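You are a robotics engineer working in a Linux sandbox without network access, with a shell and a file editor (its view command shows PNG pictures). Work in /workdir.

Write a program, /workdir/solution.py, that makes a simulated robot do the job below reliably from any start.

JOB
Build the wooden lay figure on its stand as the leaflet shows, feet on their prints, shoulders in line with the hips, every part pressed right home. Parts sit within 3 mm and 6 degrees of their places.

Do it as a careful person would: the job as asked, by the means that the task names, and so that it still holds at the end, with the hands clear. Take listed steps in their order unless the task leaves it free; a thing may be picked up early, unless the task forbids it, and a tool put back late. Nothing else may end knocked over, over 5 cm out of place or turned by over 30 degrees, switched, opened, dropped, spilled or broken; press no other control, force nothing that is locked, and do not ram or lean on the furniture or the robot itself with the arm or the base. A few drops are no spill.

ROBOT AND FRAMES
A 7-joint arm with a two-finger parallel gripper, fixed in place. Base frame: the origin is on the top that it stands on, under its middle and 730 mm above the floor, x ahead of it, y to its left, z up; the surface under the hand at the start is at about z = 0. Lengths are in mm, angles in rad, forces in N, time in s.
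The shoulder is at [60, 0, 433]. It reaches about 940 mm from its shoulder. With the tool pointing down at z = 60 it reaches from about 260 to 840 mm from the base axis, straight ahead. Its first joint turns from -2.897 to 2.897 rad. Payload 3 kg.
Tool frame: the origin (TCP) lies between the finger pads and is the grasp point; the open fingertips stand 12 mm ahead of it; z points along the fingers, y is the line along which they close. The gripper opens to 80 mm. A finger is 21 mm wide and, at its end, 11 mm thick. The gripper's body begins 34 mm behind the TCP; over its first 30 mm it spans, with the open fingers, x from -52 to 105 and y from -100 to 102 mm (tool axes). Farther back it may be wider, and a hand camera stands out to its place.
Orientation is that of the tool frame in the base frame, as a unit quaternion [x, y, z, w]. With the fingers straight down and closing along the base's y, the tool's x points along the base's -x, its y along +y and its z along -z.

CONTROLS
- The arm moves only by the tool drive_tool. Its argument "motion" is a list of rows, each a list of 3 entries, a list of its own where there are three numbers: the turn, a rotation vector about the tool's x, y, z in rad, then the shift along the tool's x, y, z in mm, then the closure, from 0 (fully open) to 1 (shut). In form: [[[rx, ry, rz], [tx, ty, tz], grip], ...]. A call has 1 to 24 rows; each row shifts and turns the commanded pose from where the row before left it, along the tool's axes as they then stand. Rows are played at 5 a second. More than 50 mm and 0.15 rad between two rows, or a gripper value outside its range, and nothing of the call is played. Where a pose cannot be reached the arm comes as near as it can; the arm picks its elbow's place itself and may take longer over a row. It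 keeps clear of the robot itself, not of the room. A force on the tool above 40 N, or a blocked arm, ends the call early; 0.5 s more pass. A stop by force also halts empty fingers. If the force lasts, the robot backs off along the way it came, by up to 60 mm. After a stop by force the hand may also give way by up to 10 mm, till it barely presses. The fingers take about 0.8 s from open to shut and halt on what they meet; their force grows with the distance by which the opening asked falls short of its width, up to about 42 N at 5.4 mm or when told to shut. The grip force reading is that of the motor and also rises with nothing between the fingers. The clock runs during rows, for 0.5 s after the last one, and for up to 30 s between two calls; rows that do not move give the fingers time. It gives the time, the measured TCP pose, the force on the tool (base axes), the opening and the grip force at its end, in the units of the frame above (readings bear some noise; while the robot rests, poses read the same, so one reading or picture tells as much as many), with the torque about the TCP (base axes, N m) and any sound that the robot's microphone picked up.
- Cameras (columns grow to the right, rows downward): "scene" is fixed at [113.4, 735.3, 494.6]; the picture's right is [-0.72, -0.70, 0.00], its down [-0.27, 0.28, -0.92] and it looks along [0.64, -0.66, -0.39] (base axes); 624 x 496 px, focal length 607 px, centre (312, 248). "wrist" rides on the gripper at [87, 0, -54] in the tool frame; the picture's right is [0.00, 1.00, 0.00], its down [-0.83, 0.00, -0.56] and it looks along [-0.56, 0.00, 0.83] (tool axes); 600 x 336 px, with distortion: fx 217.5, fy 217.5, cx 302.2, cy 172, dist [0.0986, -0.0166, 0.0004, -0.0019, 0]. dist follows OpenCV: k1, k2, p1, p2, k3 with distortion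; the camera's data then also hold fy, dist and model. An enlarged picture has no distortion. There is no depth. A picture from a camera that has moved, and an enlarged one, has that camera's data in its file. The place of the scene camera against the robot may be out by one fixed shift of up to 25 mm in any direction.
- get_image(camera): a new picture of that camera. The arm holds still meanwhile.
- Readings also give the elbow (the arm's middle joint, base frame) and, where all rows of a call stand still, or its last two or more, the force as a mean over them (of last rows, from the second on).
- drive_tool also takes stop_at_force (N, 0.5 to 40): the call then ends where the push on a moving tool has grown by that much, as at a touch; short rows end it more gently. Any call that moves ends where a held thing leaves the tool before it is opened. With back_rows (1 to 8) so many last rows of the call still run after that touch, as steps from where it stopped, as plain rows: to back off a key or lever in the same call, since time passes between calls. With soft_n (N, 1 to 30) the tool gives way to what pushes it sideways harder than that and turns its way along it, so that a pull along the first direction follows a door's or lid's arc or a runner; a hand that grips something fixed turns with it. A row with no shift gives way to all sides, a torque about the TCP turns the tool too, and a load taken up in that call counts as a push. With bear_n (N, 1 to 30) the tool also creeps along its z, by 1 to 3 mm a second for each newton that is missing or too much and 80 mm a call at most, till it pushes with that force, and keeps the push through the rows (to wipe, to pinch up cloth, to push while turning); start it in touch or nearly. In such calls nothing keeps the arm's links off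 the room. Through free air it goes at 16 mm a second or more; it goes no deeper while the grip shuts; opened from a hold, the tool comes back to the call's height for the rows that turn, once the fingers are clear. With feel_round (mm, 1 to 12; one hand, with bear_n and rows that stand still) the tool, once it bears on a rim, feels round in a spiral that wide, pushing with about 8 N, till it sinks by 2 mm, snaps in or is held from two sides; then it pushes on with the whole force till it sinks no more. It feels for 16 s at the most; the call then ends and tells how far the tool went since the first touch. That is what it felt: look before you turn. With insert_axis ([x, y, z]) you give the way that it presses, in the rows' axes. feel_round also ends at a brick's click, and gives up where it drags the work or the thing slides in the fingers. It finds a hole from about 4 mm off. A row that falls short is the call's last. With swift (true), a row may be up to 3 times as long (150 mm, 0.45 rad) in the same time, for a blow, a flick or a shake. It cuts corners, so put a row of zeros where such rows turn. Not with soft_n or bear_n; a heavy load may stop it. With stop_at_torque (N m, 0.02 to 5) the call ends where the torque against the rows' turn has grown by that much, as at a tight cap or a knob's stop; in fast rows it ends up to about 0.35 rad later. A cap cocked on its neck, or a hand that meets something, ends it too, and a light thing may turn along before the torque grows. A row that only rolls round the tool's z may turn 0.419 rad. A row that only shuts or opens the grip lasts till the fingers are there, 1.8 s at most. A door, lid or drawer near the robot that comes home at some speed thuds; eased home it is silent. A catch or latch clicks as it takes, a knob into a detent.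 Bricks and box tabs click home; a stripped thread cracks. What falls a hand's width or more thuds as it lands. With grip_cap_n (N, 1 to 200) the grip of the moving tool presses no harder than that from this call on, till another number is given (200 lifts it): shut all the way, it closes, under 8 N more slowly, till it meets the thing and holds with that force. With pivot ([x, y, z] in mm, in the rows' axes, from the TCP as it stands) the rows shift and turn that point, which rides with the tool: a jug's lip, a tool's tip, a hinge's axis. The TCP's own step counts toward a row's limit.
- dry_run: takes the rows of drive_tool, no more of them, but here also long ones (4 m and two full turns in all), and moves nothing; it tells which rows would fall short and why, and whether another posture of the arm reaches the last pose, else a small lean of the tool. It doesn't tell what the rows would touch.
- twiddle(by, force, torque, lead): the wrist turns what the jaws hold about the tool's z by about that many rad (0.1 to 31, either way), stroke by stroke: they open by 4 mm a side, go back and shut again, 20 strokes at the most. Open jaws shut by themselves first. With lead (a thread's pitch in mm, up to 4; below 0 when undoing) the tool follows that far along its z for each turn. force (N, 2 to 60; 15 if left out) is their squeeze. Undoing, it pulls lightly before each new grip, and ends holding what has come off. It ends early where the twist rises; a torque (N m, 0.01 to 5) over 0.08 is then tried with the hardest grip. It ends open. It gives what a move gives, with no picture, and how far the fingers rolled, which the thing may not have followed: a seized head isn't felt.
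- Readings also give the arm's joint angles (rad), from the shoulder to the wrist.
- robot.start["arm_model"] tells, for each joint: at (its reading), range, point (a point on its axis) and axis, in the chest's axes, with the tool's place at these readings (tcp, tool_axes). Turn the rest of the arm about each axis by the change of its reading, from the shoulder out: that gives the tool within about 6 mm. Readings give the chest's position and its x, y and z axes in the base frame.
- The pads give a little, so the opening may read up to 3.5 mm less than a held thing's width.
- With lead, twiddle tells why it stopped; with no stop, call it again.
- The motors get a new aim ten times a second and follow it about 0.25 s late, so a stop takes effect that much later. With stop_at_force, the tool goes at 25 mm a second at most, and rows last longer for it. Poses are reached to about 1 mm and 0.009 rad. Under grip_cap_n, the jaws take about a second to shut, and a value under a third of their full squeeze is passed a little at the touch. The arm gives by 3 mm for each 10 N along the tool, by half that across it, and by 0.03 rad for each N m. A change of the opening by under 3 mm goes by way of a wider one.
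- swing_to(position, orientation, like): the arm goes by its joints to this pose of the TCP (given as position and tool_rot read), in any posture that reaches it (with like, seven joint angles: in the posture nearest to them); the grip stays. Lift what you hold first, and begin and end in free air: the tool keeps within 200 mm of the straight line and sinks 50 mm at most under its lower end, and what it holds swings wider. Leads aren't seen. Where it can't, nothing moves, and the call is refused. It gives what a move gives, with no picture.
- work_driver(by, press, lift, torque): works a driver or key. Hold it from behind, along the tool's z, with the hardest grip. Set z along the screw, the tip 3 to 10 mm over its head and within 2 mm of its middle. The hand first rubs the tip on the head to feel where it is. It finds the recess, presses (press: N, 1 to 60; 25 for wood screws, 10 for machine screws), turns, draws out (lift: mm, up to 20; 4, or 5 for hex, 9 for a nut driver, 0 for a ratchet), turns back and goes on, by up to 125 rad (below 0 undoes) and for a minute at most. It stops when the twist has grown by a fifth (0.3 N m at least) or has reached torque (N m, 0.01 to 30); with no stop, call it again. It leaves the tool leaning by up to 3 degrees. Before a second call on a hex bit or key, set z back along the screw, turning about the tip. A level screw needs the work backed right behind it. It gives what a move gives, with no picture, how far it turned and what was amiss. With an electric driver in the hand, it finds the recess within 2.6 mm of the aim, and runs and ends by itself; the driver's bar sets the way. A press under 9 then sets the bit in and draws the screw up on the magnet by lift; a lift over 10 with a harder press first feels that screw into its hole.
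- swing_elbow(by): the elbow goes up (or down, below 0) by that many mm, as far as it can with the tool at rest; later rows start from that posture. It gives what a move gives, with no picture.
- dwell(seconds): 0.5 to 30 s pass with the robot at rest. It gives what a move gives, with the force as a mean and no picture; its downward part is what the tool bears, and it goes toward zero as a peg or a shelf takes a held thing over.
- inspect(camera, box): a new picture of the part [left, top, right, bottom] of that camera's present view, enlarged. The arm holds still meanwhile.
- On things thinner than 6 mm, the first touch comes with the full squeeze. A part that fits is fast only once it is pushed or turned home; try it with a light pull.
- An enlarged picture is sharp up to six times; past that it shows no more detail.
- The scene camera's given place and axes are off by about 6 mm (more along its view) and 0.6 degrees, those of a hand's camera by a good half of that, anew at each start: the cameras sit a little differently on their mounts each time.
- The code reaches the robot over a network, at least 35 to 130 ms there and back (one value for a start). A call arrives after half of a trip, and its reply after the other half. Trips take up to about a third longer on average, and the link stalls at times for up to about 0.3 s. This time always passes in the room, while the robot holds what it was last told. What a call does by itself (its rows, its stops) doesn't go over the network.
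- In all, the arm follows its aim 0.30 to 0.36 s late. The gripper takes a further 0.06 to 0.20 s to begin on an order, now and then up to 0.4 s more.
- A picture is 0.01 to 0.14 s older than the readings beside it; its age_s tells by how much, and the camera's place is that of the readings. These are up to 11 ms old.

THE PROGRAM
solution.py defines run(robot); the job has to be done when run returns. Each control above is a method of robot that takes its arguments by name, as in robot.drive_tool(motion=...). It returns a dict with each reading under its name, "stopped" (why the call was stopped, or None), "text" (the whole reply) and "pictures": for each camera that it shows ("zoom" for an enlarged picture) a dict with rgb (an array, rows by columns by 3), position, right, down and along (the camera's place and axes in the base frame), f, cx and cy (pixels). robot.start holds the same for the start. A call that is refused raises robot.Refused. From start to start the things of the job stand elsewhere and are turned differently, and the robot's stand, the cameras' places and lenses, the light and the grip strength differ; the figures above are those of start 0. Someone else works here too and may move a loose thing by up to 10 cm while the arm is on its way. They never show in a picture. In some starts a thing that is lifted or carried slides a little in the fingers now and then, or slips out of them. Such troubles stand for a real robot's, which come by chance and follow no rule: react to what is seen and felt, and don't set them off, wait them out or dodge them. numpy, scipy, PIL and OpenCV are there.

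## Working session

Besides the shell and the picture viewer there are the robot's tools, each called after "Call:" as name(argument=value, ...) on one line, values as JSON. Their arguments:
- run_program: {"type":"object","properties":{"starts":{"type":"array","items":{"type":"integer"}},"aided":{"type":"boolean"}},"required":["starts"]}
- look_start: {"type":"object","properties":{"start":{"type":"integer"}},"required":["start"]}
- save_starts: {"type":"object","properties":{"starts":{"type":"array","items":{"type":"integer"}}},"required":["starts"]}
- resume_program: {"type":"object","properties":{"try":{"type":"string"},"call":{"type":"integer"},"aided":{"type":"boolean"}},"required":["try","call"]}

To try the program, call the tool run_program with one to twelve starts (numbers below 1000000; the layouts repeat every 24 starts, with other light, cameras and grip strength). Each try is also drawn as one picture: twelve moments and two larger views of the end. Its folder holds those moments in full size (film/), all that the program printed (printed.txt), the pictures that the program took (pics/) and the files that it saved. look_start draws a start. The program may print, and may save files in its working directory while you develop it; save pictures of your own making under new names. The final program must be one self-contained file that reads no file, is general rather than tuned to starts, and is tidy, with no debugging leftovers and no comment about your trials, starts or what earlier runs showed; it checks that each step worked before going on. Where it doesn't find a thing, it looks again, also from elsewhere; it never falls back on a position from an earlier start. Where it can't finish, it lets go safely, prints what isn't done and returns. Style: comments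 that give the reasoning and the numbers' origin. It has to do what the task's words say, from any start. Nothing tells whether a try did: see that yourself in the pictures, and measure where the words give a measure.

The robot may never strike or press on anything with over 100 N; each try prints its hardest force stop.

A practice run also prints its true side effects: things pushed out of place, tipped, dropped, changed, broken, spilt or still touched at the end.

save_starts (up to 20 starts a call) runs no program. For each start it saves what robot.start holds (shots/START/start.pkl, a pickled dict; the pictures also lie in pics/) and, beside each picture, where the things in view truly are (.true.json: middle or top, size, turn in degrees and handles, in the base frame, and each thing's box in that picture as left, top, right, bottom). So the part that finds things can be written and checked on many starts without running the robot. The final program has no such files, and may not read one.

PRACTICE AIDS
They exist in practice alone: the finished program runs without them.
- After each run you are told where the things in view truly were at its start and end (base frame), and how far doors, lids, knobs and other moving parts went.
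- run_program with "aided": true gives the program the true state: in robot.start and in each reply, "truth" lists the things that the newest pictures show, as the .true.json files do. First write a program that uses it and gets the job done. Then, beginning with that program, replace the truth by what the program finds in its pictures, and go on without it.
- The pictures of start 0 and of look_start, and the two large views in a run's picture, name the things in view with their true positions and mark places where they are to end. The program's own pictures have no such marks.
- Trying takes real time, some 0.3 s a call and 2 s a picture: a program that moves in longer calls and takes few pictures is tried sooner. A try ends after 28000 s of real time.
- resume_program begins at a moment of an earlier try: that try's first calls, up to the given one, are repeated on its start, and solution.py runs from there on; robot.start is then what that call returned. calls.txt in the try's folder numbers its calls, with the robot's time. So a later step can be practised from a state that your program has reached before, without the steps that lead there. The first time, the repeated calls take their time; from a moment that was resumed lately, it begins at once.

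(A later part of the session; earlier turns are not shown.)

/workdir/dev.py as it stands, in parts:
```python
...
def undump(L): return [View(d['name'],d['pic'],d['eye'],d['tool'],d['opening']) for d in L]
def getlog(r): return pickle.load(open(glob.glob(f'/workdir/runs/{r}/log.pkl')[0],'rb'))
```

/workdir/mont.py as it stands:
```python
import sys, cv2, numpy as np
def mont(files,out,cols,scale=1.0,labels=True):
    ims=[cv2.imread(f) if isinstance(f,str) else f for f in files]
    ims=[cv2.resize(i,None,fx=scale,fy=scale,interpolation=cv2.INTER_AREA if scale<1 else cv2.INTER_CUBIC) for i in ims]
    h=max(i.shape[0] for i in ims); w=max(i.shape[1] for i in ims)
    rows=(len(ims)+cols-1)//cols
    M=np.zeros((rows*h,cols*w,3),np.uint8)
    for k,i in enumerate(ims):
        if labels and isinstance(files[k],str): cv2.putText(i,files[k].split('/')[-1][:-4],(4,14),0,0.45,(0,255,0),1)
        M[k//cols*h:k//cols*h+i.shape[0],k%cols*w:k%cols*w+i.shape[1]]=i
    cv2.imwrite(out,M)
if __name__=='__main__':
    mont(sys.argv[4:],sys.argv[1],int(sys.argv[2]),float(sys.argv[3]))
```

```bash
cd /workdir && cat src/c_fit.py src/d_robot.py
```

```text
# ---------------------------------------------------------------------------
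# Fitting shapes to the edges in pictures.
# ---------------------------------------------------------------------------
class View:
    """A picture without distortion, with the camera's pose and the hand's state at that moment."""

    def __init__(self, name, picture, eye, tool, opening):
        self.name, self.eye, self.tool, self.opening = name, eye, tool, opening
        self.rgb = np.asarray(picture["rgb"], np.uint8)
        self.f = picture["f"]
        self.middle = np.array([picture["cx"], picture["cy"]]) - 0.5  # pixel centres at whole numbers
        self.size = np.array(self.rgb.shape[1::-1])

    @cached_property
    def smooth(self):
        return cv2.GaussianBlur(self.rgb.astype(np.float32), (0, 0), 0.7)

    def project(self, points):
        local = apply(inv(self.eye), points)
        return self.f * local[..., :2] / np.maximum(local[..., 2:], 1) + self.middle

    def shows(self, pixels, border=0):
        return ((pixels >= border) & (pixels <= self.size - 1 - border)).all(-1)

    def rays(self, pixels):
        flat = (np.asarray(pixels) - self.middle) / self.f
        return np.concatenate([flat, np.ones_like(flat[..., :1])], -1) @ self.eye[:3, :3].T

    def on_level(self, pixels, z):
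        rays = self.rays(pixels)
        return self.eye[:3, 3] + rays * (z - self.eye[2, 3]) / np.minimum(rays[..., 2:], -1e-3)

    def draw(self, shape, where, stuffs=(LIGHT, DARK, STEEL), mask=None):
        """The shape's silhouette as a mask."""
        mask = np.zeros(self.rgb.shape[:2], np.uint8) if mask is None else mask
        blocks = [b for b, stuff in shape.blocks if stuff in stuffs]
        if blocks:
            pixels = np.clip(self.project(apply(where, np.concatenate(blocks))), -3e4, 3e4)
            for corners in np.split((pixels * 8).astype(np.int32), np.cumsum([len(b) for b in blocks])[:-1]):
                cv2.fillConvexPoly(mask, cv2.convexHull(corners), 1, shift=3)
        return mask

    def edges_across(self, pixels, normals, reach, stuff):
        """The four best edges on a line of +-reach pixels through each point: (offsets, strengths 0..1)."""
        along = np.arange(-reach - 2, reach + 3)
        sideways = normals[:, ::-1] * [1, -1]
        colours = 0
        for aside in (-1.5, 0, 1.5):
            at = (pixels + aside * sideways)[:, None] + along[:, None] * normals[:, None]
            colours = colours + cv2.remap(self.smooth, at.astype(np.float32), None, cv2.INTER_LINEAR,
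                                          borderMode=cv2.BORDER_REPLICATE) / 3
        light, warmth = colours.mean(2), colours[..., 0] - colours[..., 2]
        level = ndimage.uniform_filter1d(light, 9, axis=1)[:, 1:-1] + 25
        fall = warmth[:, :-2] - warmth[:, 2:]
        # Wood is warmer than nearly all that lies behind it, so a rise in warmth counts for less there.
        fall = np.where((stuff <= DARK)[:, None] & (fall < 0), 0.5 * fall, fall)
        slope = np.hypot(light[:, :-2] - light[:, 2:], 1.2 * fall) / level
        before, here, after = slope[:, :-2], slope[:, 1:-1], slope[:, 2:]
        peaks = np.where((here >= before) & (here > after), here, 0)
        best = np.argsort(-peaks, 1)[:, :4]
        before, here, after, peak = (np.take_along_axis(v, best, 1) for v in (before, here, after, peaks))
        between = np.clip(0.5 * (before - after) / np.minimum(before - 2 * here + after, -1e-9), -0.5, 0.5)
        # A contrast of 8 % counts half: about that of the mat's grid lines; the parts' outlines have 30 % or more.
        return best - reach + between, peak ** 2 / (peak ** 2 + 0.08 ** 2) * np.sqrt(peak / (
            peak.max(1, keepdims=True) + 1e-9))


class Body:
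    """A shape with a pose in the base frame or, when held, in the tool frame.

    `doubt` says how far the pose may be off: three shifts and three turns, in the axes `about`.
    """

    def __init__(self, shape, where, doubt=(5, 5, 5, 0.2, 0.2, 0.2), held=False, about=np.eye(4)):
        self.shape, self.pose, self.held = shape, where.copy(), held
        self.doubt, self.about, self.expected = np.array(doubt, float), about, where.copy()
        self.support, self.spread, self.seen = 0.0, self.doubt, 0

    def place_in(self, view):
        return view.tool @ self.pose if self.held else self.pose


def hidden(view, points, blockers):
    """Which points lie behind one of the blockers, each a shape with its pose."""
    eye, result = view.eye[:3, 3], np.zeros(len(points), bool)
    sight = unit(points - eye)
    for shape, place in blockers:
        if norm(np.cross(sight, apply(place, shape.centre) - eye)).min(initial=1e9) < shape.radius:
            back = inv(place)
            result |= shape.hides(apply(back, eye), apply(back, points))
    return result


def outline_in(view, body, blockers, most=140):
    """The body's visible edge points: own coordinates, pixels, outward normals, weights and stuff."""
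    where, eye = body.place_in(view), view.eye[:3, 3]
    k, rim = body.shape.outline(apply(inv(where), eye), most)
    points = apply(where, body.shape.points[k])
    pixels = view.project(points)
    keep = view.shows(pixels, 3) & ~hidden(view, points, blockers)
    k, rim, points, pixels = k[keep], rim[keep], points[keep], pixels[keep]
    tangents = unit(view.project(points + 0.1 * body.shape.tangents[k] @ where[:3, :3].T) - pixels)
    normals = tangents[:, ::-1] * [1, -1]
    outward = view.project(points + 0.1 * (body.shape.left[k] + body.shape.right[k]) @ where[:3, :3].T) - pixels
    normals *= np.where((normals * outward).sum(1) < 0, -1, 1)[:, None]
    stuff = np.where(rim, body.shape.stuff[k], MARK)
    return body.shape.points[k], pixels, normals, np.where(rim, 1.0, 0.35), stuff


def fit(bodies, views, searches, others=(), cameras=None):
    """Move the bodies till their outlines lie on edges in all the views.

    `searches` gives, round by round, how many mm to look to either side. `others` only hide things.
    `cameras` maps a camera's name to the doubt in its own pose; the corrections found are returned.
    """
    cameras = cameras or {}
    names, first_view = list(cameras), 6 * (len(bodies) + len(cameras))
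    fixes = {name: np.eye(4) for name in names}
    # Each view may also be displaced by the noise of the pose readings, about 0.1 mm.
    doubts = np.concatenate([b.doubt for b in bodies] + [cameras[n] for n in names] + [[0.12] * 2 * len(views)])
    prior = np.diag(1 / doubts ** 2)
    for search in searches:
        rows, offsets, strengths, weights, owners, grain = [], [], [], [], [], []
        for v, view in enumerate(views):
            hand = hand_blockers(view)
            for b, body in enumerate(bodies):
                blockers = hand + [(o.shape, o.place_in(view)) for o in [*bodies, *others] if o is not body]
                own, pixels, normals, weight, stuff = outline_in(view, body, blockers)
                if len(own) < 5:
                    continue
                to_camera = inv(view.eye) @ body.place_in(view)
                x = apply(to_camera, own)
                mm = x[:, 2].mean() / view.f  # mm per pixel
                offset, strength = view.edges_across(pixels, normals, int(np.clip(search / mm, 2, 40)) + 1, stuff)
                push = np.c_[normals, -(normals * x[:, :2]).sum(1) / x[:, 2]] * (view.f * mm / x[:, 2:])
                row = np.zeros((len(own), len(doubts)))
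                own_push = push @ (to_camera @ body.about)[:3, :3]
                row[:, 6 * b:6 * b + 6] = np.c_[own_push, np.cross(apply(inv(body.about), own), own_push)]
                if view.name in cameras:
                    c = 6 * (len(bodies) + names.index(view.name))
                    row[:, c:c + 6] = -np.c_[push, np.cross(x, push)]
                if not (body.held and view.name == "wrist"):
                    row[:, first_view + 2 * v:first_view + 2 * v + 2] = normals
                rows.append(row), offsets.append(offset * mm), strengths.append(strength), weights.append(weight)
                owners.append(np.full(len(own), b)), grain.append(np.full(len(own), np.hypot(0.12, 0.7 * mm)))
        if not rows:
            break
        rows, offsets, strengths, weights, owners, grain = map(
            np.concatenate, (rows, offsets, strengths, weights, owners, grain))
        so_far = np.concatenate([unstep(inv(b.expected @ b.about) @ b.pose @ b.about) for b in bodies]
                                + [unstep(fixes[n]) for n in names] + [np.zeros(2 * len(views))])
        change = np.zeros(len(doubts))
        # Every edge near a point pulls on it; the window narrows so that the consistent ones win.
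        for width in np.geomspace(0.6 * search, 0.15 * search, 8):
            width = np.maximum(width, grain)
            near = strengths * np.exp(-0.5 * ((offsets - (rows @ change)[:, None]) / width[:, None]) ** 2)
            total = near.sum(1) + 1e-9
            # Neighbouring points err together: about four of them tell as much as one.
            pull = weights * total / (total + 0.25) / (4 * width ** 2)
            info = rows.T @ (rows * pull[:, None]) + prior
            change = np.linalg.solve(info, rows.T @ (pull * (near * offsets).sum(1) / total) - prior @ so_far)
        miss = (offsets - (rows @ change)[:, None]) / (1.6 * grain[:, None])
        agree = (strengths * np.exp(-0.5 * miss ** 2)).max(1)
        spread = np.sqrt(np.diag(np.linalg.inv(info)))
        for b, body in enumerate(bodies):
            body.pose = body.pose @ body.about @ step(change[6 * b:6 * b + 6]) @ inv(body.about)
            mine = weights * (owners == b)
            body.seen, body.spread = mine.sum(), spread[6 * b:6 * b + 6]
            body.support = (mine * agree).sum() / (mine.sum() + 5)
        for n, name in enumerate(names):
            fix = step(change[6 * (len(bodies) + n):][:6])
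            fixes[name] = fixes[name] @ fix
            for view in views:
                if view.name == name:
                    view.eye = view.eye @ fix
    return fixes


# ---------------------------------------------------------------------------
# The robot: its kinematics, its moves and its cameras.
# ---------------------------------------------------------------------------
DOWN = pose(np.diag([-1.0, 1.0, -1.0]))  # fingers down, closing along y
FULLY_OPEN = 80.0


class Trouble(Exception):
    """A step did not work out; whoever catches this has to look again."""


class Kinematics:
    """The arm model of robot.start, for many postures at once."""

    def __init__(self, start):
        model, chest = start["arm_model"], pose(np.transpose(start["chest axes"]), start["chest position"])
        self.zero = np.array(model["at"])
        # 0.1 rad of each end of a joint's range is left for the straight moves that follow a swing.
        self.low, self.high = (np.array(model["range"]) + [0.1, -0.1]).T
        self.points = apply(chest, model["point"])
        self.axes = unit(np.array(model["axis"]) @ chest[:3, :3].T)
        self.crosses = np.cross(np.eye(3), self.axes[:, None])
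        self.tool = chest @ pose(np.transpose(model["tool_axes"]), model["tcp"])

    def forward(self, q):
        """For each posture: the tool's pose, a point on each joint's axis, and those axes."""
        moved, points, axes = np.tile(np.eye(4), (len(q), 1, 1)), [], []
        for point, axis, cross, angle in zip(self.points, self.axes, self.crosses, (q - self.zero).T[..., None, None]):
            rot = moved[:, :3, :3]
            points.append(rot @ point + moved[:, :3, 3])
            axes.append(rot @ axis)
            moved[:, :3, :3] = rot @ (np.eye(3) + np.sin(angle) * cross + (1 - np.cos(angle)) * (cross @ cross))
            moved[:, :3, 3] = points[-1] - moved[:, :3, :3] @ point
        return moved @ self.tool, np.stack(points, 1), np.stack(axes, 1)

    def guess(self, goals):
        """Elbow up and facing the wrist, the last joint taking up the tool's heading."""
        wrist = goals[:, :3, 3] - 200 * goals[:, :3, 2] - self.points[0]
        facing = np.arctan2(wrist[:, 1], wrist[:, 0])
        roll = facing - np.arctan2(goals[:, 1, 0] + goals[:, 0, 1], goals[:, 0, 0] - goals[:, 1, 1]) + np.pi
        middle = (self.low[6] + self.high[6]) / 2
        q = np.tile([0, 0.4, 0, 1.9, 0, 0.9, 0], (len(goals), 1))
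        q[:, 0], q[:, 6] = facing, (roll - middle + np.pi) % (2 * np.pi) - np.pi + middle
        return q

    def solve(self, goals, seed=None):
        """Postures for the tool poses, and the strain of each: 0 is easy, 1 is awkward, inf is out of reach."""
        goals = np.reshape(goals, (-1, 4, 4))
        q = self.guess(goals) if seed is None else np.tile(seed, (len(goals), 1))
        for round_ in range(36):
            tools, points, axes = self.forward(q)
            # Lengths are counted in units of 300 mm, about a link, to weigh as much as angles.
            miss = np.c_[(goals - tools)[:, :3, 3] / 300, rotvec(goals[:, :3, :3] @ tools[:, :3, :3].swapaxes(1, 2))]
            rates = np.concatenate([np.cross(axes, tools[:, None, :3, 3] - points) / 300, axes], 2)
            # The spare joint keeps the elbow up and the forearm unrolled; the last rounds only close the gap.
            wish = q * [0, 0, -0.3, 0, -0.08, 0, 0] * (seed is None and round_ < 26)
            square = rates.swapaxes(1, 2) @ rates
            rest = miss - (wish[:, None] @ rates)[:, 0]
            change = wish + (rates @ np.linalg.solve(square + 1e-3 * np.eye(6), rest[..., None]))[..., 0]
            q = np.clip(q + change * np.minimum(1, 0.3 / (abs(change).max(1, keepdims=True) + 1e-9)),
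                        self.low, self.high)
        agility = np.sqrt(np.maximum(np.linalg.eigvalsh(square)[:, 0], 0))
        to_limit = np.minimum(q - self.low, self.high - q).min(1)
        strain = np.clip(1 - agility / 0.3, 0, 1) + 0.5 * np.clip(1 - to_limit / 0.25, 0, 1) + 0.3 * abs(q[:, 2])
        return q, np.where((norm(miss) < 0.003) & (agility > 0.06), strain, np.inf)


def camera_pose(picture):
    u, _, v = np.linalg.svd(np.c_[picture["right"], picture["down"], picture["along"]])
    return pose(u @ v, picture["position"])


class Robot:
    """The controls, with the latest readings and what is known of the cameras' true places."""

    def __init__(self, controls):
        self.controls, self.lenses = controls, controls.start["pictures"]
        self.kinematics = Kinematics(controls.start)
        self.sounds, self.closure = [], 0.0
        self.read(controls.start)
        self.given_mount = inv(self.tool) @ camera_pose(self.lenses["wrist"])
        self.mount = self.given_mount
        self.scene_eye = camera_pose(self.lenses["scene"])

    def read(self, reply):
        self.tool = pose(Rotation.from_quat(reply["tool_rot"]).as_matrix(), reply["position"])
        self.q, self.opening = np.array(reply["joint angles"]), reply["grip_width"]
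        self.force, self.stopped = np.array(reply["force"]), reply["stopped"]
        self.sounds += [line for line in reply["text"].splitlines() if line.startswith("heard")]

    def rows_to(self, goal, pace):
        """Rows for a straight move of at most `pace` mm a row. They count from the measured pose."""
        way, spin = (goal - self.tool)[:3, 3], rotvec(inv(self.tool) @ goal)
        count = int(max(norm(way) / pace, norm(spin) / 0.1)) + 1
        return [[(spin / count).tolist(), (way / count @ (self.tool @ turn(spin * i / count))[:3, :3]).tolist(),
                 self.closure] for i in range(count)]

    def play(self, rows, **options):
        """Play the rows; True if they ran to their end."""
        for first in range(0, len(rows), 24):
            self.read(self.controls.drive_tool(motion=rows[first:first + 24], **options))
            if self.stopped:
                return False
        return True

    def pause(self, count=1):
        return [[[0, 0, 0], [0, 0, 0], self.closure]] * count

    def drive(self, goal, pace=20.0, **options):
        return self.play(self.rows_to(goal, pace) + self.pause(), **options)

    def reaches(self, goal):
        return "would fall short" not in self.controls.dry_run(motion=self.rows_to(goal, 45))

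    def settle(self, goal, within=0.35):
        """A move ends up to 1 mm off. The readings show that, so repeat it for what is left."""
        for _ in range(4):
            left = unstep(inv(self.tool) @ goal)
            if norm(left[:3]) < within and norm(left[3:]) < 0.008 or not self.drive(goal):
                break

    def open_to(self, width):
        closure = float(np.clip(1 - width / FULLY_OPEN, 0, 1))
        if closure != self.closure:
            self.closure = closure
            self.play(self.pause(3))

    def swing(self, goal, q):
        try:
            self.read(self.controls.swing_to(position=goal[:3, 3].tolist(), like=q.tolist(),
                                             orientation=Rotation.from_matrix(goal[:3, :3]).as_quat().tolist()))
        except self.controls.Refused as refusal:
            raise Trouble(f"the arm refused a swing ({refusal})") from refusal
        if self.stopped:
            raise Trouble(f"a swing was stopped ({self.stopped})")

    def eye(self, camera):
        return self.tool @ self.mount if camera == "wrist" else self.scene_eye

    def look(self, point=None, half=0.0, camera="wrist"):
        """A picture of `half` mm above and below a point or, without one, of all that the camera sees."""
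        lens = self.lenses[camera]
        size = np.array(np.shape(lens["rgb"])[1::-1])
        middle, extent = size / 2, size / 2
        if point is not None:
            local = apply(inv(self.eye(camera)), point)
            flat = local[:2] / max(local[2], 1)
            k1, k2 = lens.get("dist", (0, 0))[:2]
            spread = min(flat @ flat, 2.5)  # that of the wrist picture's corners
            middle = lens["f"] * flat * (1 + k1 * spread + k2 * spread ** 2) + [lens["cx"], lens["cy"]]
            extent = extent * np.clip(half * lens["f"] / max(local[2], 1) / extent[1], 1 / 6, 1)
            middle = np.clip(middle, extent, size - extent)
        corners = np.round(np.r_[middle - extent, middle + extent]).astype(int).tolist()
        picture = self.controls.inspect(camera=camera, box=corners)["pictures"]["zoom"]
        if camera == "wrist":
            # The camera's axes come with more digits than the tool's.
            self.tool = pose((camera_pose(picture) @ inv(self.given_mount))[:3, :3], self.tool[:3, 3])
        return View(camera, picture, self.eye(camera), self.tool, self.opening)
```

```bash
cd /workdir && cat src/e_space.py src/f_find.py src/h_world.py
```

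```text
# ---------------------------------------------------------------------------
# Keeping clear of things.
# ---------------------------------------------------------------------------
FAR = 30.0   # clearances are not told apart beyond this
ROOMY = 14.0  # enough for a swing, which may stray some mm from the posture asked for


def hand_boxes(opening):
    finger = FINGER_BOXES + [0, opening / 2, 0]
    boxes = np.concatenate([finger, finger * [1, -1, 1], PALM_BOXES]).astype(np.float32)
    return boxes.mean(1), abs(boxes[:, 1] - boxes[:, 0]) / 2


def box_gaps(points, middles, halves):
    """The distance of each point from the nearest of the boxes; below 0 inside."""
    beyond = abs(points[:, None] - middles) - halves
    return (norm(np.maximum(beyond, 0)) + np.minimum(beyond.max(2), 0)).min(1)


def on_mat(points, margin=0.0):
    """For points in the bench's frame."""
    return ((points[..., :2] > MAT_LOW - margin) & (points[..., :2] < MAT_HIGH + margin)).all(-1)


class Space:
    """What the robot has to keep clear of: the table, the mat and clouds of points, each with a margin."""

    CORNERS = np.array([(x, y, z) for x in (-1, 1) for y in (-1, 1) for z in (-1, 1)])

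    def __init__(self, kinematics, bench, clouds):
        self.kinematics, self.to_bench = kinematics, inv(bench)
        self.points = np.concatenate([points for points, _ in clouds]).astype(np.float32)
        self.margins = np.concatenate([np.full(len(points), margin) for points, margin in clouds])
        self.tree, self.sparse = cKDTree(self.points), cKDTree(thin(self.points, 10))

    def height(self, points):
        local = apply(self.to_bench, points)
        return local[..., 2] - np.where(on_mat(local, 1), MAT_LEVEL, TABLE_LEVEL)

    def hand_gap(self, tool, opening):
        middles, halves = hand_boxes(opening)
        local = (self.points - tool[:3, 3].astype(np.float32)) @ tool[:3, :3].astype(np.float32)
        near = np.flatnonzero(local[:, 2] < 13 + FAR)
        # All of the hand lies within 150 mm of the tool's axis, and near the fingertips within 80 mm.
        near = near[np.hypot(*local[near, :2].T) < np.where(local[near, 2] < -3, 150, 80)]
        gaps = box_gaps(local[near], middles, halves) - self.margins[near]
        return min(gaps.min(initial=FAR), self.height(apply(tool, middles[:, None] + halves[:, None] * self.CORNERS)).min())

    def load_gap(self, tool, load):
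        """`load` is the skin of a held part in the tool frame."""
        points = apply(tool, load)
        gaps, k = self.tree.query(points, distance_upper_bound=FAR)
        return min((gaps - self.margins[np.minimum(k, len(self.margins) - 1)]).min(), self.height(points).min(), FAR)

    def link_gaps(self, q):
        """Forearm and wrist, as balls of 62 mm: the links' 55 mm and half the spacing of the sparse points."""
        _, points, axes = self.kinematics.forward(q)
        elbow, wrist, last = points[:, 3], points[:, 4], points[:, 6]
        last = last + axes[:, 6] * ((wrist - last) * axes[:, 6]).sum(1, keepdims=True)
        balls = [wrist + share * (elbow - wrist) for share in (0, 0.15, 0.3, 0.45, 0.6, 0.8)]
        balls += [b + side * 65 * axes[:, 5] for b in balls[:3] for side in (-1, 1)] + [last, (wrist + last) / 2]
        balls = np.stack(balls, 1)
        gaps = np.minimum(self.sparse.query(balls, distance_upper_bound=62 + FAR)[0], self.height(balls))
        return np.minimum(gaps.min(1) - 62, FAR)

    def gap(self, tool, opening, load=None):
        return min(self.hand_gap(tool, opening), FAR if load is None else self.load_gap(tool, load))

    def way_out(self, tool, q, opening, load=None, first=None):
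        """The end (pose, posture) of a straight move from a tight place into the open, or None."""
        back = -tool[:3, 2]
        ways = [back, EZ, back + EZ] + [np.r_[np.cos(a), np.sin(a), up] for up in (1.7, 0.4) for a in circle(8)]
        least = min(self.gap(tool, opening, load) - 0.4, 2.5)
        for way in unit(np.array(ways if first is None else [first] + ways)):
            for distance in np.r_[3:12:3, 12:200:7]:
                end = shift(*way * distance) @ tool
                gap = self.gap(end, opening, load)
                if gap < least:
                    break
                if gap > ROOMY + 2:
                    postures, strain = self.kinematics.solve([shift(*way * distance / 2) @ tool, end], q)
                    if (np.isfinite(strain).all() and abs(postures - q).max() < 0.8
                            and (self.link_gaps(postures) > [4, ROOMY]).all()):
                        return end, postures[1]
                    break
        return None

    def can_swing(self, a, b, opening, load, least):
        # No point of the hand goes more than about 12 mm between two postures that are checked.
        count = int(abs(b - a) @ [900, 900, 500, 600, 330, 330, 130] / 12) + 2
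        postures = np.linspace(a, b, count)
        if self.link_gaps(postures).min() < least:
            return False
        tools = self.kinematics.forward(postures)[0]
        if tools[:, 2, 3].min() < tools[[0, -1], 2, 3].min() - 35:
            return False  # swing_to would not take this way
        order = np.argsort(np.arange(count) % 5, kind="stable")  # a coarse pass first finds most faults
        return all(self.gap(tool, opening, load) >= least for tool in tools[order])

    def route(self, start, end, opening, load=None):
        """Postures to swing through from one to another, as low as is clear; None if there is no way."""
        ends = np.array([start, end])
        tools = self.kinematics.forward(ends)[0]
        least = min(ROOMY - 2, min(self.gap(t, opening, load) for t in tools) - 1.5, self.link_gaps(ends).min() - 1.5)
        known = {}

        def clear(a, b):
            key = a.tobytes() + b.tobytes()
            if key not in known:
                known[key] = self.can_swing(a, b, opening, load, least)
            return known[key]

        def lifted(k, level):
            goal = shift(0, 0, max(level - tools[k, 2, 3], 0)) @ tools[k]
            return self.kinematics.solve(goal, ends[k])[0][0]  # the nearest posture will do

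        if clear(start, end):
            return [end]
        levels = np.arange(tools[:, 2, 3].min() + 45, 520, 45)
        for level in levels:
            up, over = lifted(0, level), lifted(1, level)
            for stops in ([up], [over], [up, over]):
                if all(map(clear, [start] + stops, stops + [end])):
                    return stops + [end]
        # Beside or under something: try detours through postures near the two ends, and high between them.
        chance = np.random.default_rng(0)
        firsts, lasts = [], []
        for _ in range(40):
            for found, home in ((firsts, start), (lasts, end)):
                q = home + chance.normal([0, -0.25, 0, 0, 0, 0, 0], [0.3, 0.25, 0.1, 0.35, 0.3, 0.3, 0.5])
                q = np.clip(q, self.kinematics.low, self.kinematics.high)
                if clear(home, q):
                    found.append(q)
            for a, b in [(a, b) for a in firsts[-4:] for b in lasts[-4:]]:
                high = (a + b) / 2 - [0, 0.3, 0, 0.2, 0, 0, 0]
                for stops in ([a, b], [a, high, b]):
                    if all(map(clear, stops, stops[1:])):
                        return stops + [end]
        return None


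# ---------------------------------------------------------------------------
# Finding things in pictures, without knowing where they are.
# ---------------------------------------------------------------------------
FLAT = (8, 8, 0.3, 0.002, 0.002, 0.2)  # the doubt in the pose of a thing that stands on a known level
FIXED = (0.01, 0.01, 0.01, 1e-5, 1e-5, 1e-5)


def warmth(view):
    """log(red / blue): hardly changed by shade. The table is about 0.45 above the mat, wood 0.7 or more."""
    return np.log((view.smooth[..., 0] + 8) / (view.smooth[..., 2] + 8))


def sample(view, image, points):
    """The image's values where the points show, NaN where they don't."""
    pixels = view.project(points)
    column, row = np.moveaxis(np.clip(np.round(pixels), 0, view.size - 1).astype(int), -1, 0)
    return np.where(view.shows(pixels), image[row, column], np.nan)


def ring(a, b, z, count=16):
    return np.c_[a * np.cos(circle(count)), b * np.sin(circle(count)), np.full(count, z)]


def grid(*ranges):
    return np.stack(np.meshgrid(*ranges, indexing="ij"), -1).reshape(-1, len(ranges))


def best_fit(shape, starts, views, searches, doubt, others=(), **options):
    """Fit from each of the starting poses and keep the best."""
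    bodies = [Body(shape, start, doubt, **options) for start in starts]
    for body in bodies:
        fit([body], views, searches, others)
    return max(bodies, key=lambda body: body.support)


def spot_stand(view):
    """The middle of a warm disc of the stand's size with the cool mat all round it, or None."""
    places = grid(np.arange(-600, 600, 7.0) + view.eye[0, 3], np.arange(-600, 600, 7.0) + view.eye[1, 3],
                  [MAT_THICKNESS + STAND_HEIGHT])
    image = warmth(view)
    # Quartiles, since parts or a finger may cover some of either ring.
    inside = np.percentile(sample(view, image, places[:, None] + ring(48, 48, 0)), 25, axis=1)
    outside = np.percentile(sample(view, image, places[:, None] + ring(82, 82, MAT_LEVEL)), 70, axis=1)
    rise = np.nan_to_num(inside - outside)
    likely = np.flatnonzero(rise > 0.45)
    if not len(likely):
        return None
    best = places[likely[np.argmax((rise - outside)[likely])]]  # the leaflet's discs have warmer surroundings
    return places[likely][norm(places[likely] - best) < 30].mean(0)


def find_leaflet(views, bench):
    """The leaflet's pose, behind the mat where its two dark drawings fit best, or None."""
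    x, y, yaw = grid(np.arange(-280, 281, 8), MAT_LOW[1] - np.arange(0, 140, 7), np.arange(-0.3, 0.31, 0.04)).T
    places = bench @ turn(np.outer(yaw, EZ))
    places[:, :3, 3] = apply(bench, np.c_[x, y, np.full(len(x), TABLE_LEVEL)])
    total = 0
    for middle_x, middle_z, a, b in DRAWINGS:
        on_board = LEAFLET_LEAN @ shift(middle_x, 0, middle_z) @ swing(EZ, EY)
        rings = apply(on_board, np.r_[ring(a - 7, b - 7, 0, 10), ring(a + 7, b + 7, 0, 10)])
        points = rings @ places[:, :3, :3].swapaxes(1, 2) + places[:, None, :3, 3]
        for view in views:
            light = sample(view, np.log(view.smooth.mean(2) + 8), points)
            total = total + np.clip(np.nan_to_num(light[:, 10:] - light[:, :10]), -0.5, 0.5).mean(1)
    board = best_fit(LEAFLET, [places[np.argmax(total)]], views, (10, 5, 3), FLAT)
    return board.pose if board.support > 0.35 else None


# ---------------------------------------------------------------------------
# What stands where, and how to go and look.
# ---------------------------------------------------------------------------
class World:
    def __init__(self, robot):
        self.robot, self.chance = robot, np.random.default_rng(0)
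        self.bench = self.leaflet = self.held = None
        self.table = np.array([MAT_LOW - 400, MAT_HIGH + 40.0])  # in the bench's frame, till its edges are seen
        self.fitted, self.loose, self.strays = [], None, []

    def fixtures(self):
        """All but the loose parts, as bodies."""
        things = [(DISC, self.bench), (RACK, self.bench), (PLATE, np.eye(4))]
        things += [] if self.leaflet is None else [(LEAFLET, self.leaflet)]
        return [Body(shape, where, FIXED) for shape, where in things] + self.fitted

    def space(self, without=None, also=()):
        # Big things are sampled more coarsely, and get a margin for that.
        margins = {DISC: 1.0, RACK: 1.0, PLATE: 3.0, LEAFLET: 7.0}
        bodies = [b for b in [*self.fixtures(), *(self.loose or []), *also] if b is not without]
        clouds = [(apply(b.pose, b.shape.skin), margins.get(b.shape, 0.0)) for b in bodies]
        clouds += [(apply(self.bench, PRINTS.skin), 0.0)] + [(points, 2.0) for points in self.strays]
        if self.leaflet is None:  # it may stand anywhere behind the mat
            wall = apply(LEAFLET_LEAN, grid(np.arange(-500, 501, 12), [0], np.arange(0, 310, 12)))
            clouds.append((apply(self.bench, wall + [0, MAT_LOW[1] - 5, TABLE_LEVEL]), 7.0))
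        if self.loose is None:  # so may the parts, up to the height of the arms on their rack
            lid = grid(np.arange(-420, 421, 14), np.arange(-260, 261, 14), [RACK_TOP[2, 3] + 10])
            clouds.append((apply(self.bench, lid), 7.0))
        # The room is unknown beyond the leaflet's back and the table's far end: keep out of there.
        heights = np.arange(0, 600, 20)
        fence = np.r_[grid(np.arange(-500, 501, 20), [MAT_LOW[1] - 270], heights),
                      grid([MAT_HIGH[0] + 170], np.arange(-420, 301, 20), heights)]
        return Space(self.robot.kinematics, self.bench, clouds + [(apply(self.bench, fence), 10.0)])

    def load(self):
        return None if self.held is None else apply(self.held.pose, thin(self.held.shape.skin, 4))

    def step_clear(self, space, first=None):
        """Move straight out into the open, unless the hand is there already."""
        robot = self.robot
        if space.gap(robot.tool, robot.opening, self.load()) < ROOMY:
            out = space.way_out(robot.tool, robot.q, robot.opening, self.load(), first)
            goal = out[0] if out else shift(*(40 * unit(EZ - robot.tool[:3, 2]))) @ robot.tool
            if not robot.drive(goal, 10):
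                raise Trouble(f"the way out was stopped ({robot.stopped})")

    def travel(self, space, goal, q):
        robot = self.robot
        self.step_clear(space)
        stops = space.route(robot.q, q, robot.opening, self.load())
        if stops is None:
            raise Trouble("there is no clear way for the arm")
        for stop in stops[:-1]:
            robot.swing(robot.kinematics.forward(stop[None])[0][0], stop)
        robot.swing(goal, q)

    def viewpoints(self, space, targets, distance, blockers):
        """Random clear poses that aim the wrist camera at a target: (pose, posture, cost, targets in sight)."""
        robot, count = self.robot, 320
        aims = targets[self.chance.integers(len(targets), size=count)]
        # Far out the tool has to lean outward, and close in toward the base, to be within reach.
        outward = np.cross(unit(aims * [1, 1, 0]), EZ) * np.interp(norm(aims[:, :2]), [200, 400, 700, 900],
                                                                   [-0.4, 0, 0, 0.5])[:, None]
        lean = outward + self.chance.normal(0, [0.25, 0.25, 0], (count, 3))
        tools = turn(lean) @ turn(np.outer(self.chance.uniform(0, 2 * np.pi, count), EZ)) @ DOWN
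        sights = unit(self.chance.uniform([-0.4, -0.45, 1], [0.4, 0.25, 1], (count, 3)))  # above the fingers
        reach = apply(robot.mount, sights * distance * self.chance.uniform(0.9, 1.25, (count, 1)))
        tools[:, :3, 3] = aims - (tools[:, :3, :3] @ reach[..., None])[..., 0]
        postures, strain = robot.kinematics.solve(tools)
        found = []
        for k in np.flatnonzero(np.isfinite(strain) & (space.link_gaps(postures) > ROOMY + 5)):
            if space.gap(tools[k], robot.opening, self.load()) < ROOMY + 5:
                continue
            view = View("wrist", robot.lenses["wrist"], tools[k] @ robot.mount, tools[k], robot.opening)
            seen = view.shows(view.project(targets), 12)
            held = [] if self.held is None else [(self.held.shape, tools[k] @ self.held.pose)]
            seen[seen] = ~hidden(view, targets[seen], hand_blockers(view) + held + blockers)
            found.append((tools[k], postures[k], strain[k] + norm(lean[k]), seen))
        return found

    def look_round(self, targets, distance, count, half=None, without=None, on_table=True, calibrating=False):
        """Pictures of the targets from `count` places, chosen to tell the most about where they are."""
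        robot, space = self.robot, self.space()
        self.step_clear(space)
        blockers = [(b.shape, b.pose) for b in self.fixtures() + (self.loose or []) if b is not without]
        options = []
        for tool, q, cost, seen in self.viewpoints(space, targets, distance, blockers):
            eye = tool @ robot.mount
            rays = targets - eye[:3, 3]
            if on_table:  # against the wooden floor a part hardly shows
                worth = seen * np.where(self.over_table(eye[:3, 3], rays), 1, 0.15)
            else:
                worth = seen * 1.0
            # How the picture of each target moves with the target, and with the camera on its mount.
            across = (np.eye(3) - unit(rays)[:, None] * unit(rays)[..., None]) * (
                worth * distance / norm(rays))[:, None, None]
            if calibrating:
                turning = np.cross(rays[:, None], eye[:3, :3].T).swapaxes(1, 2) / distance
                across = np.concatenate([across, across @ eye[:3, :3], across @ turning], 2)
            options.append((tool, q, cost, across.swapaxes(1, 2) @ across))
        chosen, known = [], 0.02 * np.eye(9 if calibrating else 3)
        for _ in range(min(count, len(options))):
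            visited = [robot.q] + [option[1] for option in chosen]
            gains = [np.linalg.slogdet(known + info)[1].mean() - 0.1 * cost - 0.03 * abs(q - visited).max(1).min()
                     for _, q, cost, info in options]
            chosen.append(options.pop(int(np.argmax(gains))))
            known = known + chosen[-1][3]
        views = []
        while chosen:
            tool, q, _, _ = chosen.pop(int(np.argmin([abs(option[1] - robot.q).sum() for option in chosen])))
            try:
                self.travel(space, tool, q)
            except Trouble:
                if robot.stopped:
                    raise
                continue  # the other pictures will have to do
            views.append(robot.look(None if half is None else targets.mean(0), half))
        if not views:
            raise Trouble("there is no place to look from")
        return views

    def over_table(self, eye, rays):
        """Which rays end on the table."""
        ends = eye + rays * (self.bench[2, 3] + TABLE_LEVEL - eye[2]) / np.minimum(rays[..., 2:], -1e-3)
        local = apply(inv(self.bench), ends)[..., :2]
        return ((local > self.table[0]) & (local < self.table[1])).all(-1)

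    def stand_shape(self):
        """The stand with what is fitted on it, as one shape."""
        lofts = PRINTS.lofts + DISC.lofts
        for part in self.fitted:
            lofts = lofts + [(apply(inv(self.bench) @ part.pose, rings), stuff) for rings, stuff in part.shape.lofts]
        return Shape(lofts)

    def find_stand(self):
        """Look for the stand from where the hand is; failing that, from higher up and facing other ways."""
        robot = self.robot
        for roll in (None, None, -0.8, -2.4, 0.8, -3.3, 1.8):
            if roll is not None:
                q = np.r_[robot.q[:6], roll]
                robot.swing(robot.kinematics.forward(q[None])[0][0], q)
            middle = spot_stand(robot.look())
            if middle is not None:
                views = [robot.look(middle, 75)]
                disc = best_fit(DISC, [shift(*middle)], views, (12, 6, 3), FLAT)
                stand = best_fit(PRINTS, [shift(*disc.pose[:3, 3]) @ turn(a * EZ) for a in circle(18)], views,
                                 (4, 2, 1), (2, 2, *FLAT[2:]))
                if stand.support > 0.45:
                    self.bench = stand.pose
                    return
            if robot.tool[2, 3] < 400:
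                robot.drive(shift(0, 0, 420 - robot.tool[2, 3]) @ robot.tool, 40)
        raise Trouble("the stand is nowhere to be seen")

    def calibrate_wrist(self):
        """Find the camera's true place on the hand from pictures of the stand's prints."""
        views = self.look_round(self.bench[None, :3, 3] + [0, 0, 10], 205, 6, half=55, calibrating=True)
        stand = Body(Shape(PRINTS.lofts + DISC.lofts), self.bench, (8, 8, 2, 0.003, 0.003, 0.05))
        first = fit([stand], views, (9, 5), cameras={"wrist": (4, 4, 4, 0.01, 0.01, 0.01)})["wrist"]
        stand.shape = PRINTS
        second = fit([stand], views, (3, 1.5, 0.8, 0.5), cameras={"wrist": (3, 3, 3, 0.01, 0.01, 0.01)})["wrist"]
        if stand.support < 0.55:
            raise Trouble("the stand's prints don't fit the pictures")
        self.robot.mount = self.robot.mount @ first @ second
        self.bench = shift(*stand.pose[:3, 3]) @ turn(heading(stand.pose) * EZ)

    def find_leaflet(self):
        wall = apply(LEAFLET_LEAN, grid(np.arange(-320, 321, 80), [0], [50, 220])) + [0, MAT_LOW[1] - 45, TABLE_LEVEL]
        self.leaflet = find_leaflet(self.look_round(apply(self.bench, wall), 380, 3, on_table=False), self.bench)
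```

```bash
cd /workdir && cat dev.py exp/t1.py build.sh; ls runs exp v
```

```text
import pickle,glob,sys,time
def load(*mods):
    for m in mods: exec(compile(open(glob.glob(f'/workdir/src/{m}*.py')[0]).read(),m,'exec'),globals())
load(*[f[len('/workdir/src/'):][:2] for f in sorted(glob.glob('/workdir/src/*.py'))])
np.set_printoptions(suppress=True,precision=2,linewidth=170)
from mont import mont
def campose(p):
    U,_,V=np.linalg.svd(np.c_[p['right'],p['down'],p['along']]); return pose(U@V,p['position'])
MOUNT0=pose(Rotation.from_euler('ZYX',[90,0,-34.2],degrees=True).as_matrix(),[87,0,-54])
def logviews(run,mount=MOUNT0,sfix=np.eye(4)):
    out=[]
    for l in pickle.load(open(glob.glob(f'/workdir/runs/{run}*/log.pkl')[0],'rb')):
        C=campose(l['pic']); tool=l['pose'].copy()
        if l['cam']=='wrist': tool[:3,:3]=C[:3,:3]@MOUNT0[:3,:3].T; C=tool@mount
        else: C=C@sfix
        v=View(l['cam'],l['pic'],C,tool,l['w']); v.tag=l['tag']; out.append(v)
    return out
def overlay(view,bodies,others=(),k=2,most=400):
    im=cv2.resize(view.rgb[:,:,::-1].copy(),None,fx=k,fy=k,interpolation=cv2.INTER_CUBIC)
    for b in bodies:
        own,px,n,w,st=outline_in(view,b,hand_blockers(view)+[(o.shape,o.place_in(view)) for o in [*bodies,*others] if o is not b],most)
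        for p,ww in zip(px,w): cv2.circle(im,tuple(int(x) for x in ((p+.5)*k-.5)*8),6,(0,255,0) if ww==1 else (255,255,0),-1,cv2.LINE_AA,3)
    return im
def fmt(m): return str(np.round(m[:3,3],2))+str(np.round(Rotation.from_matrix(m[:3,:3]).as_euler('ZYX',degrees=True),2))
def shapefit(make,x0,groups,rounds=(1.5,1,.7,.5),sig=1.0):
    """groups: list of (body, views). Alternates pose fits and a shape step."""
    x=np.array(x0,float); sig=np.broadcast_to(sig,x.shape)
    for s in rounds:
        sh=Shape(make(x)); A=[];r=[];W=[]
        alt=[Shape(make(x+.1*e*np.minimum(sig,1)),gap=.25) for e in np.eye(len(x))]; base=Shape(make(x),gap=.25)
        for g,(b,vs) in enumerate(groups):
            b.shape=sh; fit([b],vs,[s,s*.7])
            for v in vs:
                own,px,n,w,st=outline_in(v,b,hand_blockers(v),300)
                if len(own)<5: continue
                mm=norm(apply(b.place_in(v),b.shape.centre)-v.eye[:3,3])/v.f
                off,stg=v.edges_across(px,n,int(s/mm)+2,st); off=off*mm
                sc=stg*np.exp(-.5*(off/(.6*s))**2); j=sc.argmax(1); o=off[np.arange(len(j)),j]; ww=w*sc.max(1)
                def dist(shape,P):
                    e=apply(inv(P),v.eye[:3,3]); sight=e-shape.points
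                    l,rr=(shape.left*sight).sum(1)>0,(shape.right*sight).sum(1)>0
                    k=np.flatnonzero((l!=rr)|(shape.sharp&l&rr))
                    q=v.project(apply(P,shape.points[k])); t=unit(v.project(apply(P,shape.points[k]+.1*shape.tangents[k]))-q)
                    i=cKDTree(np.c_[q*mm,.15*shape.points[k]]).query(np.c_[px*mm,.15*own])[1]
                    nn=t[i,::-1]*[1,-1]; nn*=np.sign((nn*n).sum(1))[:,None]
                    return ((q[i]-px)*nn).sum(1)*mm
                P=b.place_in(v); d0=dist(base,P)
                J=np.zeros((len(own),len(x)+6*len(groups)))
                for i,a in enumerate(alt): J[:,i]=np.clip((dist(a,P)-d0)/(.1*min(sig[i],1)),-60*(sig[i]<.2)-2,60*(sig[i]<.2)+2)
                for i in range(6):
                    e=np.zeros(6); e[i]=1e-3; J[:,len(x)+6*g+i]=((v.project(apply(P@step(e),own))-px)*n).sum(1)*mm/1e-3
                A.append(J);r.append(o);W.append(ww)
        A=np.vstack(A);r=np.concatenate(r);W=np.concatenate(W)/(.15**2)/3
        pr=np.r_[1/sig**2,np.concatenate([1/b.doubt**2 for b,_ in groups])]
        d=np.linalg.solve(A.T@(A*W[:,None])+np.diag(pr),A.T@(W*r)-np.r_[(x-x0)/sig**2,np.zeros(6*len(groups))])
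        x+=d[:len(x)]
        for g,(b,_) in enumerate(groups): b.pose=b.pose@step(d[len(x)+6*g:][:6])
    sh=Shape(make(x))
    for b,vs in groups: b.shape=sh; fit([b],vs,[.5,.5])
    print('rms %.3f'%np.sqrt((W*r*r).sum()/W.sum()),'support',np.array([b.support for b,_ in groups]),'x',np.round(x,2).tolist())
    return x
def stadium(w,y0,y1,n=10):
    a=np.linspace(0,np.pi,n+1); return np.r_[np.c_[w*np.cos(a),y1-w+w*np.sin(a)],np.c_[-w*np.cos(a),y0+w-w*np.sin(a)]]
import json
def truth_of(s):
    t=json.load(open(f'/workdir/shots/{s}/pics/000_scene.true.json'))['things']
    t2=json.load(open(f'/workdir/shots/{s}/pics/000_wrist.true.json'))['things']
    return t+[x for x in t2 if not any(x['name']==y['name'] and x['centre']==y['centre'] for y in t)]
def startviews(s):
    S=pickle.load(open(f'/workdir/shots/{s}/start.pkl','rb')); p=S['pictures']['wrist']
    K=np.array([[p['f'],0,p['cx']-.5],[0,p['fy'],p['cy']-.5],[0,0,1]])
    q=dict(p,rgb=cv2.undistort(p['rgb'],K,np.array(p['dist']))); tool=pose(Rotation.from_quat(S['tool_rot']).as_matrix(),S['position'])
    return View('wrist',q,campose(p),tool,80),View('scene',S['pictures']['scene'],campose(S['pictures']['scene']),tool,80)
def tri(vp):
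    A=np.zeros((3,3));b=np.zeros(3)
    for v,p in vp:
        d=unit(v.rays(np.array(p,float))); M=np.eye(3)-np.outer(d,d); A+=M; b+=M@v.eye[:3,3]
    return np.linalg.solve(A,b)
def undump(L): return [View(d['name'],d['pic'],d['eye'],d['tool'],d['opening']) for d in L]
def getlog(r): return pickle.load(open(glob.glob(f'/workdir/runs/{r}/log.pkl')[0],'rb'))


import pickle, time, traceback
def fmt(m): return str(np.round(m[:3,3],2))+str(np.round(Rotation.from_matrix(m[:3,:3]).as_euler('ZYX',degrees=True),2))
def dumpv(vs): return [dict(name=v.name,pic=dict(rgb=v.rgb,f=v.f,cx=v.middle[0]+.5,cy=v.middle[1]+.5),eye=v.eye,tool=v.tool,opening=v.opening) for v in vs]
def run(controls):
    robot=Robot(controls); w=World(robot); D={'truth':controls.start.get('truth'),'looks':[]}
    lr=World.look_round
    def look_round(self,*a,**k):
        t=time.process_time(); vs=lr(self,*a,**k); D['looks'].append(dumpv(vs)); print('looks',len(vs),'cpu %.1f'%(time.process_time()-t)); return vs
    World.look_round=look_round
    sw=Robot.swing
    def swing(self,goal,q):
        sw(self,goal,q); print(' swing',np.round(goal[:3,3]),np.round(q,2),'dq',np.round(abs(self.q-q).max(),2),'err',np.round(norm(self.tool[:3,3]-goal[:3,3]),1))
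    Robot.swing=swing
    try:
        w.find_stand(); print('stand',fmt(w.bench))
        w.calibrate_wrist(); print('bench',fmt(w.bench),'mount',fmt(robot.mount))
        w.find_leaflet(); print('leaflet',None if w.leaflet is None else fmt(w.leaflet@shift(0,-96.5,0)))
        T=apply(w.bench,grid(np.arange(-360,351,40),np.arange(-190,211,40),[TABLE_LEVEL+20]))
        T=T[~np.any([b.shape.inside(apply(inv(b.pose),T),5) for b in w.fixtures()],0)]
        w.look_round(T,280,10)
        D['scene']=dumpv([robot.look(camera='scene'),robot.look(w.bench[:3,3],150,'scene')])
    except Exception: traceback.print_exc(); print(traceback.format_exc())
    finally:
        D.update(bench=w.bench,leaflet=w.leaflet,mount=robot.mount,start=controls.start); pickle.dump(D,open('log.pkl','wb')); print("\n"*2500)
#!/bin/bash
cd /workdir; cat src/*.py $1 > solution.py; python3 -m py_compile solution.py && wc -l solution.py
exp:
e1.py
e2.py
e3.py
e4.py
e5.py
e6.py
lib0.py
t1.py

runs:
003_start9
004_start9
005_start9
006_start9
007_start9
008_start19
009_start10
010_start21
011_start0
012_start26
012_start47
013_start25
013_start28
013_start31
013_start32
013_start33
013_start38
013_start39
013_start41

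v:
a.jpg
b.jpg
scene0.jpg
scene1.jpg
wrist0.jpg
wrist1.jpg
```

View /workdir/start0/pics/000_scene.png

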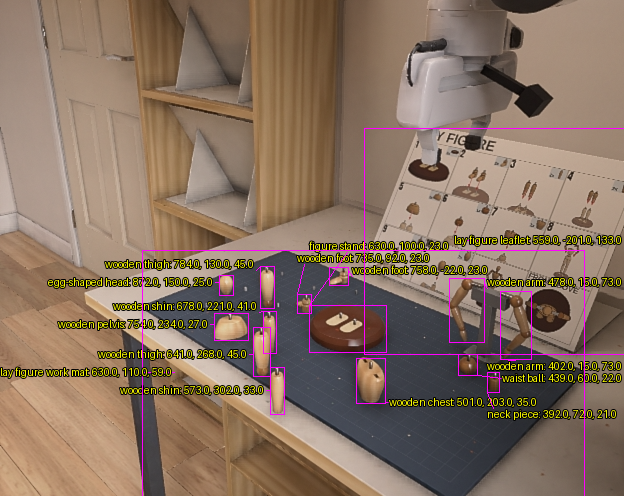

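```bash
cd /workdir && cat mont.py && cat > /tmp/a.py <<'E'
from dev import *
D=getlog('013_start32'); V=undump(D['looks'][2])
mont([v.rgb[:,:,::-1] for v in V[:9]],'v/a.jpg',3,1)
for t in D['truth']: print(t)
E
PYTHONPATH=. python3 /tmp/a.py
```

```text
import sys, cv2, numpy as np
def mont(files,out,cols,scale=1.0,labels=True):
    ims=[cv2.imread(f) if isinstance(f,str) else f for f in files]
    ims=[cv2.resize(i,None,fx=scale,fy=scale,interpolation=cv2.INTER_AREA if scale<1 else cv2.INTER_CUBIC) for i in ims]
    h=max(i.shape[0] for i in ims); w=max(i.shape[1] for i in ims)
    rows=(len(ims)+cols-1)//cols
    M=np.zeros((rows*h,cols*w,3),np.uint8)
    for k,i in enumerate(ims):
        if labels and isinstance(files[k],str): cv2.putText(i,files[k].split('/')[-1][:-4],(4,14),0,0.45,(0,255,0),1)
        M[k//cols*h:k//cols*h+i.shape[0],k%cols*w:k%cols*w+i.shape[1]]=i
    cv2.imwrite(out,M)
if __name__=='__main__':
    mont(sys.argv[4:],sys.argv[1],int(sys.argv[2]),float(sys.argv[3]))Traceback (most recent call last):
  File "/tmp/a.py", line 1, in <module>
    from dev import *
  File "/workdir/dev.py", line 4, in <module>
    load(*[f[len('/workdir/src/'):][:2] for f in sorted(glob.glob('/workdir/src/*.py'))])
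    ~~~~^^^^^^^^^^^^^^^^^^^^^^^^^^^^^^^^^^^^^^^^^^^^^^^^^^^^^^^^^^^^^^^^^^^^^^^^^^^^^^^^^
  File "/workdir/dev.py", line 3, in load
    for m in mods: exec(compile(open(glob.glob(f'/workdir/src/{m}*.py')[0]).read(),m,'exec'),globals())
                   ~~~~^^^^^^^^^^^^^^^^^^^^^^^^^^^^^^^^^^^^^^^^^^^^^^^^^^^^^^^^^^^^^^^^^^^^^^^^^^^^^^^^
  File "a_", line 3, in <module>
    for m in mods: exec(compile(open(glob.glob(f'/workdir/src/{m}*.py')[0]).read(),m,'exec'),globals())
    ^^^^^^
ModuleNotFoundError: No module named 'cv2'
```

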